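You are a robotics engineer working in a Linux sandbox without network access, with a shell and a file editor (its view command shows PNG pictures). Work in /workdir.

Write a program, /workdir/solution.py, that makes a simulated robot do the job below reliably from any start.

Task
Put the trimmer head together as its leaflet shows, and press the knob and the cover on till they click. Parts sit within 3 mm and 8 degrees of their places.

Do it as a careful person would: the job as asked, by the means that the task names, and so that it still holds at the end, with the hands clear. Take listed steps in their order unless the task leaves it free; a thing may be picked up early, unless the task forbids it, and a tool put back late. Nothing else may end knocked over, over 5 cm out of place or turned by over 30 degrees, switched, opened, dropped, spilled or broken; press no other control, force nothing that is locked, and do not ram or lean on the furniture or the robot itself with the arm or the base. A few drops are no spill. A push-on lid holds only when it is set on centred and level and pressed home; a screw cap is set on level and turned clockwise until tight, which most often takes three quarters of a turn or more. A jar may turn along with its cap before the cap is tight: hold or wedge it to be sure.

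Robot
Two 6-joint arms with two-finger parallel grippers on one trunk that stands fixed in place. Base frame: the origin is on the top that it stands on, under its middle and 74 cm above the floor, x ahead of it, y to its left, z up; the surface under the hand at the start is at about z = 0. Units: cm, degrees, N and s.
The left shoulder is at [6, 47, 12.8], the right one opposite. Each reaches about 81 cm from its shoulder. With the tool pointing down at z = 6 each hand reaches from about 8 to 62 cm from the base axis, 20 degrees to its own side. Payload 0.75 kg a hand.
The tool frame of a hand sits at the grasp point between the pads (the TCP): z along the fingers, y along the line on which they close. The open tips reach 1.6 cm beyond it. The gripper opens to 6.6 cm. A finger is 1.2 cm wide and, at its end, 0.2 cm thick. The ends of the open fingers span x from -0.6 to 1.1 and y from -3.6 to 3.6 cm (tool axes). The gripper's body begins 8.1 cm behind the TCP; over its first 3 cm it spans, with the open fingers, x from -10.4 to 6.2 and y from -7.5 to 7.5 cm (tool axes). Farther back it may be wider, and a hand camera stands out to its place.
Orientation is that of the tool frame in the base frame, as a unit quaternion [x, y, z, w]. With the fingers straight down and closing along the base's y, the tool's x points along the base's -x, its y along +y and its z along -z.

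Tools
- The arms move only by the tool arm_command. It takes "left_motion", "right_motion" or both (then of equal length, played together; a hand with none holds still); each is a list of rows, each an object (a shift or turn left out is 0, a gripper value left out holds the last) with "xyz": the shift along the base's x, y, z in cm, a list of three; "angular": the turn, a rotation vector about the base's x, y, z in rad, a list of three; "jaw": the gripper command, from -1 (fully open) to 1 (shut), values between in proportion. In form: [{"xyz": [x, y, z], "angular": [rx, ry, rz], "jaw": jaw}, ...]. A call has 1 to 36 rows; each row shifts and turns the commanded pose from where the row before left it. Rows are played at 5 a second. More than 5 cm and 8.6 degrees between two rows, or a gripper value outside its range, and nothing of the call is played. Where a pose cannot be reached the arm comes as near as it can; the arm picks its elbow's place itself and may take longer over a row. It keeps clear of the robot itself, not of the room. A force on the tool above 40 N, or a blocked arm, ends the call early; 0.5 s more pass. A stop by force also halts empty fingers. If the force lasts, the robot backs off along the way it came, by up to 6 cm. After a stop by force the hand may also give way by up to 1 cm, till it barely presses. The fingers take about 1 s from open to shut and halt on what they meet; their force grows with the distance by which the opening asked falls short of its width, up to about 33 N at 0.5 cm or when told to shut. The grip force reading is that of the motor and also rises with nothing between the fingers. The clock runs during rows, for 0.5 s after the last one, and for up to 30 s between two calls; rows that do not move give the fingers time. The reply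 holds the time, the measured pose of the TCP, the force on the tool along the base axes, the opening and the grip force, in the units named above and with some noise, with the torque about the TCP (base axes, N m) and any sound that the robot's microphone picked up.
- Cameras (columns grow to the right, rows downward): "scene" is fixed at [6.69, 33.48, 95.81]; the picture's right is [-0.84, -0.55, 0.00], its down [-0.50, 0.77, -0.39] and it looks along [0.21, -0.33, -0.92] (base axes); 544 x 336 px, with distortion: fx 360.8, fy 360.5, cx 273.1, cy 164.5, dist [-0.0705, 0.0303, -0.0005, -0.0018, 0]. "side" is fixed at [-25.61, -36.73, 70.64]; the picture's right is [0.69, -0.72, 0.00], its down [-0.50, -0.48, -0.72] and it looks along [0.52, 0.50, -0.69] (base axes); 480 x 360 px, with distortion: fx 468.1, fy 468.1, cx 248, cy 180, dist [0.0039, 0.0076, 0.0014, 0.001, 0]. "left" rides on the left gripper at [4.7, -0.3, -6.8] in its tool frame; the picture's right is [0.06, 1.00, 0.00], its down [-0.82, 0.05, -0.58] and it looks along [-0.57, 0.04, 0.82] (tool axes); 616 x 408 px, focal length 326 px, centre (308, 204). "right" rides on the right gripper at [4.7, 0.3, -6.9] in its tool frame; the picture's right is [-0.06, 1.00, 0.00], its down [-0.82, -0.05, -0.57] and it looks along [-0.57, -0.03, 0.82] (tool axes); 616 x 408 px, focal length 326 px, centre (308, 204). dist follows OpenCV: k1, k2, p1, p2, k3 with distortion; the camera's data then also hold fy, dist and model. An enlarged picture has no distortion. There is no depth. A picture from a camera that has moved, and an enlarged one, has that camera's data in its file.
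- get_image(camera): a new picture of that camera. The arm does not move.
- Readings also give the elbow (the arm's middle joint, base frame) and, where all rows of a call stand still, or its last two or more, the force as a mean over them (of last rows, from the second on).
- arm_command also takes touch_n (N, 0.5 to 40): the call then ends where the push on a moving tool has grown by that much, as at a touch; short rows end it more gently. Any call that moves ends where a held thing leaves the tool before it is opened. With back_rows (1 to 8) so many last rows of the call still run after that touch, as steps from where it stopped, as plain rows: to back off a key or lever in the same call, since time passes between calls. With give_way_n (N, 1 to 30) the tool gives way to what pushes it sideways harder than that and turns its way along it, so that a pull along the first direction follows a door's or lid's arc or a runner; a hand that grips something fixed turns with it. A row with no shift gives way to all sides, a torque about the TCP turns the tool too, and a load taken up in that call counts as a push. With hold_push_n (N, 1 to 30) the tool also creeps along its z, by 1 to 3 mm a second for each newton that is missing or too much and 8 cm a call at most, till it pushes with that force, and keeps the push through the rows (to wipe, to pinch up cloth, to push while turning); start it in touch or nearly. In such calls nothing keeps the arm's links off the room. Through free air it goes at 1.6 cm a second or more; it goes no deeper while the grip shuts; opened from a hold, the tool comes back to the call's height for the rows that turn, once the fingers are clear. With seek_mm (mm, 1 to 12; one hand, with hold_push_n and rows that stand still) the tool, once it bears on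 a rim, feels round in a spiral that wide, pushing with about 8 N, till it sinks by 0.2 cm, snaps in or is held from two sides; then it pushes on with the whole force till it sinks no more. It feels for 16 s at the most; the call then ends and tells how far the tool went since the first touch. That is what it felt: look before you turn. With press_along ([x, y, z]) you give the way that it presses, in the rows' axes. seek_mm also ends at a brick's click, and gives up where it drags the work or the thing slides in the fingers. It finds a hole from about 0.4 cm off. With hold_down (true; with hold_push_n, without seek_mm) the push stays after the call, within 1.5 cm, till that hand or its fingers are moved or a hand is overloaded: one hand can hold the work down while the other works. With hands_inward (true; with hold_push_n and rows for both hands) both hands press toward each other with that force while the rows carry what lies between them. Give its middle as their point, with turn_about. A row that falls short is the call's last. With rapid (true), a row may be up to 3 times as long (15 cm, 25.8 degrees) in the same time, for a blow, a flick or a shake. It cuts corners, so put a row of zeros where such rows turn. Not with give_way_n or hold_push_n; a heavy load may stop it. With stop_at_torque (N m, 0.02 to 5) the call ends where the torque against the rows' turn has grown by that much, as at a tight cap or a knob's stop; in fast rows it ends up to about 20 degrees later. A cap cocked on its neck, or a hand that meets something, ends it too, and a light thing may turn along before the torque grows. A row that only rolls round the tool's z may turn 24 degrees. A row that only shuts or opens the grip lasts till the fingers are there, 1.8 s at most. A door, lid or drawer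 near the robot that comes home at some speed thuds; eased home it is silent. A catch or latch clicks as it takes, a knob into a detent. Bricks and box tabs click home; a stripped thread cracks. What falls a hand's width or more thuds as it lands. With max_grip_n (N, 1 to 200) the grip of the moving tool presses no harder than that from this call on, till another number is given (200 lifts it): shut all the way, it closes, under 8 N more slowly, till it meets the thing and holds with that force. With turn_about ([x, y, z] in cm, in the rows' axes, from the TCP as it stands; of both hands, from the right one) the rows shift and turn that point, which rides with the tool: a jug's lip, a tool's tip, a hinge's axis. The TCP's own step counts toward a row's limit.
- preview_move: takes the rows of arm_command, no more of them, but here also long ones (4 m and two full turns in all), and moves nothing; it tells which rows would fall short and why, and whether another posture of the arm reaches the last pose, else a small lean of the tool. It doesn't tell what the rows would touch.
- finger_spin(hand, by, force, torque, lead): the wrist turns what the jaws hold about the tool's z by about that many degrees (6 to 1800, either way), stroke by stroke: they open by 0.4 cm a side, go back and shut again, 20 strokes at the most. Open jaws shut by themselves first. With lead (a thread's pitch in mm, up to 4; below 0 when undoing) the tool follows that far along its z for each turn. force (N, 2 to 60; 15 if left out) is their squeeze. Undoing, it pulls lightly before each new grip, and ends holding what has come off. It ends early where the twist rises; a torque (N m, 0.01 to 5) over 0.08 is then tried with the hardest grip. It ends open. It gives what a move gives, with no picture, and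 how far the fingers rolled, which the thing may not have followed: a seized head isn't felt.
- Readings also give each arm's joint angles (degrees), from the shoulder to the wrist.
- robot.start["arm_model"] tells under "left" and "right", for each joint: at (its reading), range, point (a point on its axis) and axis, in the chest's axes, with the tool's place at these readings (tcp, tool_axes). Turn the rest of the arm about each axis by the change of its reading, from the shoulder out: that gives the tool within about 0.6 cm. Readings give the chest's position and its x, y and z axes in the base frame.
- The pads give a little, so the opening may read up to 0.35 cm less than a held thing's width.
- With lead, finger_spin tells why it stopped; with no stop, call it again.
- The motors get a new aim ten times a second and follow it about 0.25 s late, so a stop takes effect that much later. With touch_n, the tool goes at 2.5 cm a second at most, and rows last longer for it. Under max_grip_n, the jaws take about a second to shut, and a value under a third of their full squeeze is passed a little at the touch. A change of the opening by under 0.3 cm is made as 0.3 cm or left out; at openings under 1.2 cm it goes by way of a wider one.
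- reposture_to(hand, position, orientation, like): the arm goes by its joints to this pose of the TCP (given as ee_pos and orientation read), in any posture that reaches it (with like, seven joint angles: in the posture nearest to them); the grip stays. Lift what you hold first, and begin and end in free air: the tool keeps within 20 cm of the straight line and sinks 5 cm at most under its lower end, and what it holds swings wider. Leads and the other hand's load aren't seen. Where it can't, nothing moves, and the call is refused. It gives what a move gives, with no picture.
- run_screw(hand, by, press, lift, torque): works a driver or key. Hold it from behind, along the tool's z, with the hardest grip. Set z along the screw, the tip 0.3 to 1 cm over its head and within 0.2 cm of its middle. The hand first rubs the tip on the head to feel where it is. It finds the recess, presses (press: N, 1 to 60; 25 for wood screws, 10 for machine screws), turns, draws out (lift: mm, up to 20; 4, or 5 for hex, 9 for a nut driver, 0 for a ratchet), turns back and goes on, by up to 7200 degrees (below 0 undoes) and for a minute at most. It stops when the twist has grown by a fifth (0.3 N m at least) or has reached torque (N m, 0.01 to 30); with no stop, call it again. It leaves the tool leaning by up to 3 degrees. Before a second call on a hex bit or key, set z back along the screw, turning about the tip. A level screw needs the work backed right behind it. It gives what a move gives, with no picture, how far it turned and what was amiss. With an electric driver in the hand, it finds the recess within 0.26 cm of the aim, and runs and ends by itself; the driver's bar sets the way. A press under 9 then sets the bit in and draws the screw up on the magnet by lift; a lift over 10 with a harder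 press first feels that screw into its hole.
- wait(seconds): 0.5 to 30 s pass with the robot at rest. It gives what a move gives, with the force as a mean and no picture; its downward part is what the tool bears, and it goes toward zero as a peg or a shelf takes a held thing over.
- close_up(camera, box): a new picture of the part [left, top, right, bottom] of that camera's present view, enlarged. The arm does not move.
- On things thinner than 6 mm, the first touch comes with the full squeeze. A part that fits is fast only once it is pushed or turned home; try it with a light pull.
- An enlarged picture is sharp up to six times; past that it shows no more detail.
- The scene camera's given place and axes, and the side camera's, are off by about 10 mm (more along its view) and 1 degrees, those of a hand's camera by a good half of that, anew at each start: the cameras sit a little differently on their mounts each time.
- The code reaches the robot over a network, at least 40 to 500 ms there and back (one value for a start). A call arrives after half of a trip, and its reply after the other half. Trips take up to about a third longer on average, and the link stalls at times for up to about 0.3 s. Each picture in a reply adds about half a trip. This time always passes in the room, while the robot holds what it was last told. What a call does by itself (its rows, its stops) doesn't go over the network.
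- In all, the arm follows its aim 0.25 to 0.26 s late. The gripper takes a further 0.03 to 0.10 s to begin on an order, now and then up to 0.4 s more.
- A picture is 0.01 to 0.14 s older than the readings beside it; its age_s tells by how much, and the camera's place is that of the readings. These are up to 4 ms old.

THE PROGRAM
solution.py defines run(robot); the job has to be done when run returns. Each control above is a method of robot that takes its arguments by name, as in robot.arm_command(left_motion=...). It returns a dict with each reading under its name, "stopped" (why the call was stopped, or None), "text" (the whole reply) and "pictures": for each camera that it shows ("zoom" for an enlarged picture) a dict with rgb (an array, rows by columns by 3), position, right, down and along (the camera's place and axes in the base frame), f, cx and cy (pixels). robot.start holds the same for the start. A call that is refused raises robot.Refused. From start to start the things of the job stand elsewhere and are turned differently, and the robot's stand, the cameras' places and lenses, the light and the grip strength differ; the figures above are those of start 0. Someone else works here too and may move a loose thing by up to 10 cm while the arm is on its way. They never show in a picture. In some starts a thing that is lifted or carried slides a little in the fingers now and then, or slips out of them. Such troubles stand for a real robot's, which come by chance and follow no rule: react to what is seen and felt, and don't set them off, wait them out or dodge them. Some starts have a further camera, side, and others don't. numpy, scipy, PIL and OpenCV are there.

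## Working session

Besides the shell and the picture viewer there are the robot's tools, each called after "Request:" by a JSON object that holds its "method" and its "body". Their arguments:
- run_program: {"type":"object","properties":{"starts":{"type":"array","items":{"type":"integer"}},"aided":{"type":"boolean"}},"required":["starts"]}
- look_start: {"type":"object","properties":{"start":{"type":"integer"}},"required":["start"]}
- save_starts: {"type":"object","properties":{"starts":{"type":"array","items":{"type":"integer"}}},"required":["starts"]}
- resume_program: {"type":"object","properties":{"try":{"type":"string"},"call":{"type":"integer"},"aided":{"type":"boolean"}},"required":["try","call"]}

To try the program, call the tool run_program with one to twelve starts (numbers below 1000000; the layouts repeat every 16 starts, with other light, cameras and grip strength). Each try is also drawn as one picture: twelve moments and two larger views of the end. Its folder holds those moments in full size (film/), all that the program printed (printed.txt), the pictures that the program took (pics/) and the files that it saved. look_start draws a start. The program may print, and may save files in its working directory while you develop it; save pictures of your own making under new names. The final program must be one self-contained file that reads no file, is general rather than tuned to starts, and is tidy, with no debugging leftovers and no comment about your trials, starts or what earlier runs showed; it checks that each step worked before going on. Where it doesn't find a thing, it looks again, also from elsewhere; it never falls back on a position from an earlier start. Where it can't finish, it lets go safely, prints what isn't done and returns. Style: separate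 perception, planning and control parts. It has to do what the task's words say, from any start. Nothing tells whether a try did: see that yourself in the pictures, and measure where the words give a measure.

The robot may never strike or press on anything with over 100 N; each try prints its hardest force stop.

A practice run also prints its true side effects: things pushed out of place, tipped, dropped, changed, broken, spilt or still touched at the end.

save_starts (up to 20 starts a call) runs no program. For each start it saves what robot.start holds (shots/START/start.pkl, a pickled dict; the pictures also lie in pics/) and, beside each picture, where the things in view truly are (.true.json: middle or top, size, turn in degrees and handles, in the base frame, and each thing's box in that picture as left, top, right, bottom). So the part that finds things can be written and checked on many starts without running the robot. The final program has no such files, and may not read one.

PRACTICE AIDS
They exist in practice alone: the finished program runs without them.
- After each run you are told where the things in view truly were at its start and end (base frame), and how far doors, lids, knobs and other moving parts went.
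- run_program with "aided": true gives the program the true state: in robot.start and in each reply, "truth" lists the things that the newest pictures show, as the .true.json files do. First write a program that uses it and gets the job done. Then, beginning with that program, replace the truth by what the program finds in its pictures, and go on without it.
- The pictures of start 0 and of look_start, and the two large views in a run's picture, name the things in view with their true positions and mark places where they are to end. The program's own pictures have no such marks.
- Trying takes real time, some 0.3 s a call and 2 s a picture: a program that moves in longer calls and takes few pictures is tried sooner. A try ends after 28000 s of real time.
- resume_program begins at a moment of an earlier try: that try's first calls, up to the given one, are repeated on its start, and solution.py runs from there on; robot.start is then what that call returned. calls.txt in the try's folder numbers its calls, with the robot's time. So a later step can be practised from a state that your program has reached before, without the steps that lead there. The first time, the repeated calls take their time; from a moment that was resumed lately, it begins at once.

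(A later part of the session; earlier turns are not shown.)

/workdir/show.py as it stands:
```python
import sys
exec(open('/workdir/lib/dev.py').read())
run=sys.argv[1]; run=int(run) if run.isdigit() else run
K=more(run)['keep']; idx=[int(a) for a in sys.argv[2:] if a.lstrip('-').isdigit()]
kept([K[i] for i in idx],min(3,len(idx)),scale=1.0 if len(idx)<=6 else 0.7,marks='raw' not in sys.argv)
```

```bash
cd /workdir && grep -n "SETBACK\|^\[[0-9]*\] \(TAKE\|FIT\|PUT\)" runs/034_start97/notes.txt | cut -c1-120; awk '/TAKE.*hub/{f=1} f{print; n++} n>110{exit}' runs/034_start97/notes.txt | cut -c1-175
```

```text
103:[89] TAKE left eyelet   cpu 35
114:[103] FIT left  cpu 36
146:[128] TAKE left eyelet   cpu 41
156:[141] FIT left  cpu 43
194:[173] TAKE left hub   cpu 57
204:[186] PUT left  cpu 61
220:[199] TAKE left hub   cpu 71
231:[213] PUT left  cpu 75
245:[223] TAKE left hub   cpu 79
257:[238] FIT left  cpu 81
285:[260] SETBACK the housing is not where it was
289:[262] PUT left  cpu 86
315:[281] TAKE left hub   cpu 101
327:[296] PUT left  cpu 104
341:[306] TAKE left hub   cpu 109
352:[320] FIT left  cpu 111
391:[353] SETBACK the housing is not where it was
395:[355] PUT left  cpu 115
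419:[371] TAKE left hub   cpu 125
429:[384] FIT left  cpu 126
463:[412] TAKE left spring   cpu 135
473:[425] FIT left  cpu 136
510:[455] TAKE left spool   cpu 145
520:[468] FIT left  cpu 146
565:[504] TAKE right knob   cpu 154
578:[520] FIT right  cpu 155
608:[544] TAKE right cover   cpu 160
619:[555] FIT right  cpu 161
[173] TAKE left hub   cpu 57
[174]     l 12r tip [26.56 26.57 10.25] w6.59 [0.0, 0.1, 2.8]  
[176]   find#86 l hub TRAC 0.78 n371 at [26.54 26.57 -0.  ] yaw 0.0 d [-0.02  0.03 -0.  ] [ 0. -0. -0.]
[177]     l 7r tip [26.53 26.46  3.18] w4.19 [-1.0, 0.1, 2.5]  
[179]   find#87 l hub TRAC 0.80 n496 at [26.51 26.59  0.02] yaw -0.0 d [-0.04  0.03  0.02] [-0. -0. -0.]
[180]     l 7r tip [26.5  26.55  0.8 ] w4.19 [-0.1, 0.1, 1.9]  
[182]   find#88 l hub TRAC 0.77 n593 at [26.54 26.6   0.04] yaw 0.0 d [0.04 0.01 0.04] [-0.1 -0.   0. ]
[183]     l 6r tip [26.45 26.6   0.79] w2.53 [0.9, -1.6, 4.1]  
[185]   find#89 l hub TRAC 0.77 n569 at [26.44 26.57  0.05] yaw 0.0 d [-0.11 -0.03  0.05] [-0.1 -0.   0. ]
[186]     l 5r tip [26.43 26.58  2.23] w2.53 [1.1, -1.7, -4.2]  part [26.42 26.55  1.44] t0.2 y-0.0 
[186] PUT left  cpu 61
[187]     l 8r tip [36.03 24.03  2.39] w2.53 [-6.0, 4.3, 0.1]  part [36.02 24.01  1.6 ] t0.1 y0.3 
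[189]   find#90 l hub HELD 0.79 n522 at [36.02 24.    1.63] yaw 0.3 d [-0.05  0.01  0.04] [-0.1  0.  -0. ]
[189]   find#91 l hub HELD 0.79 n522 at [36.02 24.    1.63] yaw 0.3 d [-0.05  0.01  0.04] [-0.1  0.  -0. ]
[190]     l 6r tip [36.13 24.11  1.17] w2.53 [0.6, -1.4, 2.7]  part [36.07 24.09  0.41] t0.2 y-0.2 
[191]     l 7r tip [36.18 24.04  0.78] w2.53 [-1.5, 1.7, 7.5]  part [36.12 24.01  0.03] t0.4 y0.1 
[191] LET_GO left cpu 61
[192]     l 6r tip [36.11 24.09  0.49] w3.9 [-0.4, 0.7, 3.2]  
[193]     l 7r tip [36.13 24.08  3.32] w3.9 [0.5, -1.4, -4.2]  
[194]     l 10r tip [32.61 26.39 22.81] w6.59 [2.2, -1.1, -2.7]  
[195] SCAN left cpu 62
[196]   find#92 l eyelet REST 0.40 n183 at [35.9  24.34  0.  ] yaw 128.0 d [-0.35  0.34  0.  ] [ -0.   0. 128.]
[196]   find#93 l hub REST 0.78 n362 at [36.18 23.96 -0.04] yaw -0.0 d [-0.07 -0.04 -0.04] [ 0. -0. -0.]
[196]   find#94 l spring REST 0.40 n452 at [36.22 23.84 -0.02] yaw 5.5 d [-0.03 -0.16 -0.02] [-0.  -0.   5.5]
[196] OVERVIEW cpu 67
[197]     l 12r tip [27.62 47.02 26.41] w6.59 [1.5, -2.6, 1.7]  
[199] TAKE left hub   cpu 71
[200]     l 14r tip [37.1  23.11 10.14] w6.59 [-6.2, 6.2, -2.0]  
[202]   find#95 l hub TRAC 0.82 n337 at [36.16 23.99 -0.01] yaw -0.0 d [-0.02  0.03 -0.01] [-0. -0.  0.]
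[203]     l 7r tip [36.01 23.97  3.04] w4.19 [-3.8, 2.2, 1.2]  
[204]     l 3r tip [36.19 23.95  3.21] w4.19 [2.1, -2.6, -3.2]  
[206]   find#96 l hub TRAC 0.81 n496 at [36.16 24.    0.03] yaw -0.0 d [0.   0.02 0.03] [ 0. -0. -0.]
[207]     l 7r tip [36.22 23.98  0.94] w4.19 [-2.0, 0.3, 2.6]  
[209]   find#97 l hub TRAC 0.80 n604 at [36.18 24.    0.06] yaw -0.0 d [ 0.02 -0.01  0.06] [-0.  0.  0.]
[210]     l 6r tip [36.22 24.08  0.88] w2.53 [0.5, -0.5, 4.0]  
[212]   find#98 l hub TRAC 0.79 n573 at [36.2  24.04  0.04] yaw -0.0 d [0.02 0.04 0.04] [-0.   0.1  0. ]
[213]     l 5r tip [36.26 24.    2.43] w2.53 [-1.2, 0.2, -4.4]  part [36.23 23.96  1.55] t0.1 y0.2 
[213] PUT left  cpu 75
[214]     l 7r tip [45.06 27.03  2.39] w2.53 [-8.6, 4.3, 0.9]  part [45.04 26.99  1.51] t0.1 y0.0 
[216]   find#99 l hub HELD 0.80 n529 at [45.04 26.99  1.52] yaw 0.0 d [-0.04  0.02  0.03] [-0.1  0.2 -0. ]
[216]   find#100 l hub HELD 0.80 n529 at [45.04 26.99  1.52] yaw 0.0 d [-0.04  0.02  0.03] [-0.1  0.2 -0. ]
[217]     l 5r tip [45.08 27.07  1.18] w2.53 [-0.7, 0.0, 0.9]  part [45.01 27.06  0.33] t0.1 y-0.0 
[218]     l 6r tip [45.15 27.06  0.89] w2.53 [3.0, -1.3, 7.5]  part [45.09 27.04  0.04] t0.3 y0.3 
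[218] LET_GO left cpu 76
[219]     l 6r tip [45.03 27.03  0.67] w3.94 [-1.7, 1.0, 1.7]  
[220]     l 7r tip [45.17 26.91  3.56] w3.94 [5.9, -4.1, -2.4]  
[221]     l 10r tip [41.07 28.75 22.74] w6.59 [-0.7, -0.3, -3.9]  
[222] SCAN left cpu 76
[223]   find#101 l eyelet REST 0.38 n176 at [44.83 27.31  0.01] yaw 135.8 d [-0.42  0.31  0.01] [  0.    0.  135.8]
[223]   find#102 l hub REST 0.79 n363 at [45.15 26.96 -0.03] yaw -0.0 d [-0.1  -0.04 -0.03] [ 0. -0. -0.]
[223]   find#103 l spring REST 0.41 n456 at [45.22 26.75  0.03] yaw -2.3 d [-0.03 -0.25  0.03] [ 0.   0.  -2.3]
[223] TAKE left hub   cpu 79
[224]     l 11r tip [42.94 28.26  9.71] w6.59 [-1.0, 0.5, 1.7]  
[226]   find#104 l hub TRAC 0.76 n362 at [45.1  27.   -0.01] yaw -0.0 d [-0.05  0.03 -0.01] [-0.  -0.1 -0. ]
[227]     l 7r tip [45.23 26.83  3.44] w4.19 [-0.9, 1.3, 2.1]  
[228]     l 3r tip [45.07 27.02  3.36] w4.19 [0.0, -0.2, -0.1]  
[230]   find#105 l hub TRAC 0.76 n464 at [45.12 26.99  0.02] yaw -0.0 d [ 0.02 -0.    0.02] [-0.1 -0.1 -0. ]
[231]     l 7r tip [44.9  27.07  0.77] w4.19 [-3.3, 0.8, 1.4]  
[232]     l 3r tip [45.19 27.03  0.84] w4.19 [-0.5, -0.5, -0.7]  
[234]   find#106 l hub TRAC 0.70 n547 at [45.14 27.01  0.02] yaw -0.0 d [0.02 0.02 0.02] [ 0.1  0.  -0. ]
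[235]     l 6r tip [45.17 26.96  0.86] w2.56 [0.8, -0.7, 0.0]  
[237]   find#107 l hub TRAC 0.69 n512 at [45.06 26.96  0.04] yaw -0.0 d [-0.08 -0.05  0.04] [ 0.  0. -0.]
[238]     l 5r tip [45.25 26.91  2.27] w2.56 [3.2, -3.5, -3.3]  part [45.15 26.9   1.41] t0.2 y-0.1 
[238] FIT left  cpu 81
[238] PEER left  cpu 81
[239]     l 23r tip [42.33 -3.08  4.68] w2.56 [0.0, 0.5, 1.9]  part [42.24 -3.    3.82] t0.7 y-41.9 
[241]   find#108 l hub HELD 0.75 n465 at [42.31 -3.05  3.83] yaw -41.9 d [0.02 0.   0.01] [ 0.9  0.2 -0. ]
[241]   find#109 l hub HELD 0.75 n466 at [42.31 -3.05  3.83] yaw -41.9 d [0.01 0.01 0.01] [ 0.9  0.3 -0. ]
[241]   find#110 l housing TRAC 0.80 n382 at [42.4  -3.17 -0.  ] yaw 35.0 d [-0.    0.03 -0.  ] [ 0. -0. -0.]
[242]     l 3r tip [42.3  -3.21  4.83] w2.56 [3.7, -5.9, -2.8]  part [42.21 -3.12  3.96] t0.2 y-41.9 
[243]     l 6r tip [42.28 -3.18  2.94] w2.56 [-7.1, 9.5, 0.0]  part [42.19 -3.09  2.08] t0.4 y-42.1 
[244]     l 3r tip [42.51 -3.43  3.39] w2.56 [0.1, -0.2, -1.1]  part [42.42 -3.34  2.52] t0.4 y-42.3 
[245]     l 3r tip [42.64 -3.21  3.14] w2.56 [3.0, -4.2, -0.8]  part [42.56 -3.12  2.28] t0.6 y-41.8 
[246]     l 3r tip [42.6  -3.3   3.17] w2.56 [2.7, -3.3, -1.2]  part [42.52 -3.21  2.3 ] t0.3 y-41.5 
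[247]     l 3r tip [42.49 -3.22  3.14] w2.56 [-2.7, 3.9, -1.5]  part [42.41 -3.12  2.28] t0.3 y-41.9 
[249]   find#111 l hub HELD 0.74 n463 at [42.44 -3.18  2.31] yaw -41.9 d [-0.   -0.01 -0.  ] [-0.2  0.  -0. ]
[249]   find#112 l hub HELD 0.74 n463 at [42.44 -3.18  2.31] yaw -41.9 d [-0.   -0.01 -0.  ] [-0.2  0.  -0. ]
[249]   find#113 l housing TRAC 0.81 n354 at [42.4  -3.15  0.02] yaw 35.1 d [0.   0.01 0.02] [-0.  0.  0.]
[250]     l 5r tip [42.45 -3.42  2.92] w2.56 [-1.9, 1.5, 2.1]  part [42.36 -3.34  2.05] t0.4 y-42.4 
[251]     l 3r tip [42.4  -3.23  2.83] w2.56 [-2.6, 3.0, -0.6]  part [42.3  -3.14  1.97] t0.2 y-42.3 
[252]     l 3r tip [42.53 -3.32  2.81] w2.56 [4.6, -6.2, -0.5]  part [42.44 -3.23  1.94] t0.3 y-41.8 
[253]     l 3r tip [42.49 -3.28  2.74] w2.56 [5.5, -8.7, 0.2]  part [42.4  -3.19  1.88] t0.2 y-41.9 
[254]     l 6r tip [42.38 -3.16  2.29] w2.56 [-1.9, 3.2, 1.5]  part [42.28 -3.07  1.43] t0.3 y-42.1 
[255]     l 7r tip [42.46 -3.25  2.17] w2.56 [-4.5, 5.9, 3.7]  part [42.36 -3.16  1.31] t0.1 y-41.9 
[256]     l 4r tip [42.43 -3.22  2.17] w2.56 [0.5, -0.9, 6.8]  part [42.33 -3.13  1.31] t0.2 y-42.3 
[257]     l 4r tip [42.44 -3.21  2.14] w2.56 [5.4, -7.8, 7.9]  part [42.34 -3.12  1.28] t0.3 y-38.5 
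[258]     l 4r tip [42.4  -2.76  1.24] w2.56 [2.7, -2.7, 2.8]  part [42.29 -2.67  0.38] t1.4 y-34.1 
[260]   find#114 l hub HELD 0.77 n468 at [42.35 -2.7   0.41] yaw -34.1 d [ 0.02 -0.03  0.  ] [-1.6 -0.9  0. ]
[260]   find#115 l hub HELD 0.76 n468 at [42.35 -2.7   0.41] yaw -34.1 d [ 0.02 -0.03  0.  ] [-1.6 -0.9  0. ]
[260]   find#116 l housing TRAC 0.42 n372 at [42.69 -2.85 -0.07] yaw 36.8 d [ 0.3   0.3  -0.07] [0.2 0.2 1.7]
[260]   find#117 l housing TRAC 0.48 n368 at [42.68 -2.84 -0.07] yaw 31.7 d [ 0.28  0.31 -0.07] [ 0.3  0.5 -3.4]
[260] SETBACK the housing is not where it was
[260] RECOVER cpu 86
[261]     l 6r tip [42.4  -2.77  1.24] w2.56 [2.4, -2.4, 3.6]  part [42.31 -2.7   0.38] t0.5 y-34.1 
[262]     l 10r tip [42.41 -2.65  5.64] w2.56 [0.1, 0.4, -4.3]  part [42.31 -2.58  4.78] t0.1 y-34.1 
[262] PUT left  cpu 86
[263]     l 18r tip [44.98 27.    2.15] w2.56 [3.8, -3.8, -2.6]  part [44.85 27.01  1.29] t0.4 y-0.0 
[265]   find#118 l hub HELD 0.68 n464 at [44.85 27.02  1.3 ] yaw 0.0 d [-0.02  0.01 -0.  ] [ 0.5  0.9 -0. ]
[265]   find#119 l hub HELD 0.68 n464 at [44.85 27.02  1.3 ] yaw 0.0 d [-0.02  0.01 -0.  ] [ 0.5  0.9 -0. ]
[266]     l 5r tip [45.26 26.89  1.4 ] w2.56 [0.0, -0.9, 3.8]  part [45.13 26.89  0.54] t0.2 y-0.1 
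[267]     l 8r tip [45.3  26.89  0.85] w2.56 [-2.1, 1.2, 6.5]  part [45.18 26.89 -0.01] t0.5 y0.0 
[267] LET_GO left cpu 87
[268]     l 6r tip [45.1 27.   0.5] w3.94 [-1.7, 1.1, 1.4]  
[269]     l 7r tip [45.09 26.94  3.24] w3.94 [2.0, -1.0, -3.9]  
[270]     r 6r tip [ 27.6  -46.99  26.44] w6.59 [0.7, 0.1, -0.7]  
[271]     l 13r tip [40.64  5.34 21.6 ] w6.59 [-8.8, 11.5, -5.6]  
[272] SCAN left cpu 87
[273]   find#120 l housing REST 0.83 n706 at [42.29 -2.54 -0.03] yaw 33.8 d [-0.46  0.71 -0.03] [-0.  -0.1 33.8]
[274]   find#121 l eyelet REST 0.34 n160 at [ 35.22 -19.94   0.  ] yaw 94.3 d [1.22 0.81 0.  ] [ 0.  -0.  94.3]
[274]   find#122 l hub REST 0.28 n256 at [ 35.42 -19.92  -0.01] yaw 0.0 d [ 1.42  0.83 -0.01] [-0.  0.  0.]
[274]   find#123 l spring REST 0.25 n442 at [ 35.21 -18.72  -0.  ] yaw -1.3 d [ 1.21  2.03 -0.  ] [-0.   0.  -1.3]
```

```bash
cd /workdir && cat tmp/rand0.txt
```

```text
reach 62.14563026087801 gaps [2.6 3.  3.  3.4 3.6 3.9 3.9 4.1 4.2 4.4 4.6 4.9 5.  5.  5.3 9. ] leaflet [50.905  4.554  0.061] [4.346 8.864 0.15 ]
0 ok   [28.  7.] eye/l0 eye/r10* eye/l0 hub/l0 spr/l0 spo/l0 kno/r10 cov/r10
1 ok   [ 31. -12.] eye/r0 eye/l10 hub/l0* hub/r0 spr/r10 spo/l0* spo/r0 kno/r0 cov/r0
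2 ok   [ 31. -27.] eye/r0 eye/r10 hub/r0 spr/r0 spo/l0* spo/r0 kno/l0* kno/r0 cov/r0
3 ok   [25. -1.] eye/r0 eye/l0 hub/l0 spr/l0 spo/l0 kno/l0 cov/r0
4 ok   [23. 16.] eye/l0 eye/l0 hub/l0 spr/l0 spo/l0 kno/r0* kno/l0 cov/r0* cov/l0
5 ok   [28.  7.] eye/r20* eye/r0 eye/l20 hub/r10 spr/l0 spo/l0 kno/r10 cov/r10
6 ok   [37. -0.] eye/l0* eye/r0 eye/l0 hub/l0 spr/l0 spo/l10 kno/r20 cov/r0
7 ok   [24. -4.] eye/l0 eye/l10 hub/l0 spr/r30* spr/r0 spo/l0 kno/r0 cov/r0
8 ok   [14.  7.] eye/l10 eye/l30 hub/l20 spr/l10 spo/l10 kno/l10 cov/r0* cov/l10
9 ok   [31. -2.] eye/l0 eye/l20 hub/l0 spr/l0 spo/l0 kno/r0 cov/r0
10 ok   [30.  7.] eye/l0 eye/l10 hub/l0 spr/r10 spo/l10 kno/r10 cov/r10
11 ok   [26. -0.] eye/l0 eye/r0 hub/l10 spr/l0 spo/l10 kno/r20 cov/r10
12 ok   [21. -7.] eye/r20 eye/l20 hub/l30* hub/r0 spr/l10 spo/l10 kno/r0 cov/r0
13 ok   [40.  1.] eye/l0 eye/l20 hub/l0 spr/l0 spo/l20 kno/l40* kno/l10 cov/r10
14 ok   [ 15. -25.] eye/r0 eye/r20 hub/r20 spr/l30* spr/r0 spo/l0* spo/r0 kno/r0 cov/r0
15 ok   [32. -3.] eye/r0 eye/l0 hub/l0 spr/l0 spo/l0 kno/r0 cov/r0
16 ok   [33. -2.] eye/r10 eye/r0 hub/l10 spr/l30* spr/l0 spo/l0 kno/r0 cov/r0
17 ok   [25.  7.] eye/l0 eye/r0 hub/r30* hub/r0 spr/l0 spo/l0 kno/r0 cov/r30* cov/l10
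18 ok   [ 39. -13.] eye/r10 eye/l0* eye/r0 hub/r10 spr/r0 spo/l0* spo/r0 kno/r0 cov/r0
19 ok   [32. -4.] eye/l0 eye/l20 hub/l0 spr/l10 spo/l10 kno/r20 cov/r0
20 ok   [35.  6.] eye/l0 eye/l20 hub/l0 spr/l0 spo/l0 kno/r10 cov/r10
21 ok   [38. 22.] eye/l10 eye/l30* eye/l0 hub/l0 spr/l0 spo/l0 kno/r0* kno/l0 cov/r0* cov/l0
22 ok   [ 30. -15.] eye/r20 eye/l0* eye/r0 hub/r20 spr/r0 spo/l0* spo/r0 kno/l10* kno/r0 cov/r30* cov/r0
23 ok   [ 23. -21.] eye/r0 eye/l0* eye/r0 hub/l0* hub/r0 spr/r0 spo/l0* spo/r0 kno/r20 cov/r0
24 ok   [28.  3.] eye/l0 eye/r0 hub/l0 spr/l0 spo/l20 kno/r10 cov/r0
25 ok   [ 20. -20.] eye/l0* eye/r0 eye/l0* eye/r0 hub/r10 spr/l0* spr/r0 spo/l0* spo/r0 kno/r0 cov/r0
26 ok   [47. 16.] eye/l0 eye/l0 hub/l0 spr/r30* spr/l0 spo/l0 kno/r10* kno/l0 cov/r0* cov/l0
27 ok   [ 31. -10.] eye/r10 eye/r20 hub/l20 spr/r0 spo/l20 kno/r0 cov/r0
28 ok   [30. -2.] eye/r20 eye/l10* eye/r0 hub/r0 spr/l0 spo/l0 kno/r0 cov/r0
29 ok   [30.  2.] eye/l0 eye/l0 hub/l0 spr/r20 spo/l0 kno/r0 cov/r0
30 ok   [28.  3.] eye/l0 eye/r0 hub/l0 spr/l0 spo/l0 kno/r0 cov/r0
31 ok   [31. -8.] eye/l10 eye/r0 hub/l10 spr/r0 spo/l20 kno/r20 cov/r0
32 ok   [29. 13.] eye/l0 eye/r10* eye/l0 hub/l0 spr/r20 spo/l0 kno/l20 cov/r0* cov/l0
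33 ok   [20.  9.] eye/l0 eye/l0 hub/l10 spr/l0 spo/l0 kno/l10 cov/r10
34 ok   [30.  2.] eye/l0 eye/l0 hub/l0 spr/l0 spo/l0 kno/r0 cov/r0
35 ok   [21.  8.] eye/l0 eye/r0 hub/l0 spr/l0 spo/l0 kno/r30* kno/l0 cov/r10
36 ok   [34.  4.] eye/l0 eye/r0 hub/r10 spr/r10 spo/l0 kno/r10 cov/r10
37 ok   [40.  8.] eye/l0 eye/l0 hub/l0 spr/l0 spo/l0 kno/r20* kno/l0 cov/r0* cov/l0
38 ok   [38. 12.] eye/l0 eye/l10 hub/l0 spr/l0 spo/l10 kno/l10 cov/r0* cov/l0
39 ok   [19. -2.] eye/l20 eye/r0 hub/r20 spr/l10 spo/l10 kno/r10 cov/r10
40 ok   [27. 15.] eye/l0 eye/l0 hub/l0 spr/l0 spo/l0 kno/l0 cov/r0* cov/l0
41 ok   [24. 13.] eye/l10 eye/r20* eye/l0 hub/l10 spr/l0 spo/l0 kno/l10 cov/r20
42 ok   [22. 19.] eye/l0 eye/l0 hub/l0 spr/l0 spo/l0 kno/l20 cov/r0* cov/l0
43 ok   [35. 14.] eye/l0 eye/l10 hub/l0 spr/l10 spo/l10 kno/l0 cov/r0* cov/l0
44 ok   [41. 13.] eye/l20 eye/l0 hub/l0 spr/l0 spo/l0 kno/r0* kno/l0 cov/r0* cov/l0
45 ok   [34. 13.] eye/l10* eye/l0 eye/l0 hub/l0 spr/l0 spo/l0 kno/l10 cov/r0* cov/l0
46 ok   [26. 15.] eye/l0 eye/l30* eye/l0 hub/l0 spr/l10 spo/l0 kno/l0 cov/r10* cov/l0
47 ok   [ 12. -12.] eye/r10 eye/r30 hub/l10* hub/r20 spr/r10 spo/l0* spo/r10 kno/l20* kno/r10 cov/r10
48 ok   [38. 18.] eye/l0 eye/l0 hub/l0 spr/l0 spo/l0 kno/l0 cov/r20* cov/l0
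49 ok   [ 25. -12.] eye/r0 eye/l40* eye/r0 hub/r20 spr/l20 spo/l20 kno/r10 cov/r0
```

```bash
cd /workdir && python3 show.py 034_start97 113 116 117 && awk '/^\[320\] FIT/{f=1} f{print; n++} n>42{exit}' runs/034_start97/notes.txt | cut -c1-175
```

```text
[320] FIT left  cpu 111
[320] PEER left  cpu 111
[321]     l 22r tip [42.13 -2.12  4.75] w2.53 [-6.6, 9.3, 0.4]  part [42.15 -2.25  3.86] t0.8 y-28.1 
[323]   find#143 l hub HELD 0.76 n453 at [42.19 -2.29  3.86] yaw -28.1 d [-0.01 -0.03 -0.01] [-0.2  0.5  0. ]
[323]   find#144 l hub HELD 0.76 n454 at [42.19 -2.29  3.86] yaw -28.1 d [-0.01 -0.03 -0.01] [-0.2  0.5  0. ]
[323]   find#145 l housing TRAC 0.79 n373 at [42.25 -2.52 -0.  ] yaw 33.9 d [-0.04  0.02 -0.  ] [0.  0.  0.1]
[324]     l 3r tip [42.19 -2.36  4.81] w2.53 [9.7, -12.4, -0.8]  part [42.22 -2.53  3.91] t0.1 y-28.0 
[325]     l 6r tip [42.26 -2.38  3.22] w2.53 [1.3, -1.6, 2.4]  part [42.29 -2.55  2.32] t0.3 y-28.2 
[327]   find#146 l hub HELD 0.76 n453 at [42.33 -2.57  2.33] yaw -28.3 d [ 0.    0.   -0.01] [ 0.3 -0.2  0. ]
[327]   find#147 l hub HELD 0.76 n453 at [42.33 -2.57  2.33] yaw -28.3 d [ 0.    0.   -0.01] [ 0.3 -0.2  0. ]
[327]   find#148 l housing TRAC 0.78 n377 at [42.23 -2.54  0.03] yaw 34.0 d [-0.01 -0.02  0.03] [-0.   0.   0.1]
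[328]     l 5r tip [42.12 -2.4   2.66] w2.53 [0.3, 0.2, 0.8]  part [42.16 -2.57  1.76] t0.1 y-28.0 
[329]     l 3r tip [42.13 -2.31  2.59] w2.53 [-5.1, 5.4, -1.6]  part [42.16 -2.47  1.68] t0.3 y-28.1 
[330]     l 3r tip [42.19 -2.35  2.63] w2.53 [-3.6, 5.7, -1.2]  part [42.23 -2.52  1.72] t0.2 y-28.1 
[331]     l 6r tip [42.23 -2.42  2.37] w2.53 [0.8, -1.1, 2.3]  part [42.26 -2.6   1.47] t0.2 y-27.8 
[332]     l 6r tip [42.25 -2.48  2.26] w2.53 [-1.3, 1.5, 3.9]  part [42.29 -2.66  1.35] t0.4 y-27.9 
[333]     l 4r tip [42.18 -2.39  2.19] w2.53 [-1.0, 2.2, 4.1]  part [42.21 -2.56  1.28] t0.1 y-28.3 
[334]     l 4r tip [42.25 -2.33  2.13] w2.53 [2.0, -2.7, 5.7]  part [42.29 -2.5   1.23] t0.1 y-24.2 
[335]     l 4r tip [42.24 -2.25  2.12] w2.53 [-1.5, 3.1, 5.5]  part [42.29 -2.41  1.22] t0.1 y-20.2 
[336]     l 4r tip [42.29 -2.21  2.13] w2.53 [2.2, -2.9, 6.1]  part [42.35 -2.37  1.22] t0.1 y-16.2 
[337]     l 4r tip [42.23 -2.09  2.12] w2.53 [-4.2, 9.0, 5.0]  part [42.3  -2.24  1.21] t0.4 y-12.1 
[338]     l 4r tip [42.2  -2.06  2.12] w2.53 [-4.3, 8.9, 4.4]  part [42.29 -2.2   1.21] t0.3 y-8.2 
[339]     l 4r tip [42.21 -2.1   2.11] w2.53 [-4.9, 10.6, 5.2]  part [42.3  -2.24  1.21] t0.5 y-3.9 
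[340]     l 4r tip [42.18 -2.12  2.1 ] w2.53 [-1.7, 4.1, 6.5]  part [42.28 -2.25  1.19] t0.5 y-0.1 
[341]     l 4r tip [42.16 -2.13  2.1 ] w2.53 [-4.8, 10.5, 4.9]  part [42.27 -2.26  1.2 ] t0.6 y4.2 
[342]     l 4r tip [42.12 -2.14  2.1 ] w2.53 [-5.0, 10.4, 4.6]  part [42.23 -2.26  1.19] t0.9 y7.7 
[343]     l 4r tip [42.07 -2.17  2.1 ] w2.53 [-5.0, 10.5, 5.0]  part [42.19 -2.29  1.19] t0.9 y12.1 
[344]     l 4r tip [42.03 -2.21  2.1 ] w2.53 [-5.6, 10.5, 5.7]  part [42.16 -2.32  1.2 ] t0.8 y16.1 
[345]     l 4r tip [41.97 -2.25  2.1 ] w2.53 [-4.7, 10.8, 4.6]  part [42.11 -2.34  1.19] t0.7 y19.9 
[346]     l 4r tip [41.98 -2.33  2.08] w2.53 [-5.3, 11.9, 5.3]  part [42.12 -2.41  1.18] t1.1 y23.9 
[347]     l 4r tip [41.93 -2.34  2.09] w2.53 [-6.7, 11.7, 5.5]  part [42.07 -2.42  1.18] t0.8 y27.7 
[348]     l 4r tip [41.91 -2.39  2.09] w2.53 [-5.2, 12.3, 4.7]  part [42.05 -2.46  1.19] t1.2 y31.5 
[349]     l 4r tip [41.83 -2.39  2.1 ] w2.53 [-7.4, 12.8, 5.5]  part [41.98 -2.44  1.19] t1.2 y35.6 
[350]     l 5r tip [41.89 -2.42  3.18] w2.53 [0.2, 0.1, -2.4]  part [42.04 -2.47  2.27] t1.1 y35.7 
[351]     l 19r tip [42.16 -2.34  3.1 ] w2.53 [7.8, -13.6, -1.4]  part [42.19 -2.51  2.2 ] t0.1 y-28.0 
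[353]   find#149 l hub HELD 0.77 n414 at [42.12 -2.38  2.25] yaw -27.9 d [-0.09  0.14  0.05] [5.9 4.4 0.1]
[353]   find#150 l hub HELD 0.74 n424 at [42.13 -2.41  2.23] yaw -28.0 d [-0.08  0.11  0.03] [4.4 3.7 0. ]
[353]   find#151 l housing TRAC 0.41 n379 at [42.05 -2.41 -0.21] yaw 33.3 d [-0.18  0.12 -0.21] [-0.1  0.1 -0.7]
[353]   find#152 l housing TRAC 0.56 n304 at [42.01 -2.41 -0.25] yaw 102.3 d [-0.22  0.13 -0.25] [-0.4  0.3 68.3]
[353] SETBACK the housing is not where it was
[353] RECOVER cpu 115
[354]     l 6r tip [42.17 -2.31  3.16] w2.53 [7.6, -11.1, -2.4]  part [42.11 -2.37  2.28] t5.6 y-28.0 
[355]     l 7r tip [42.24 -2.34  5.92] w2.53 [5.4, -8.0, -2.3]  part [42.19 -2.4   5.04] t5.3 y-27.9 
```

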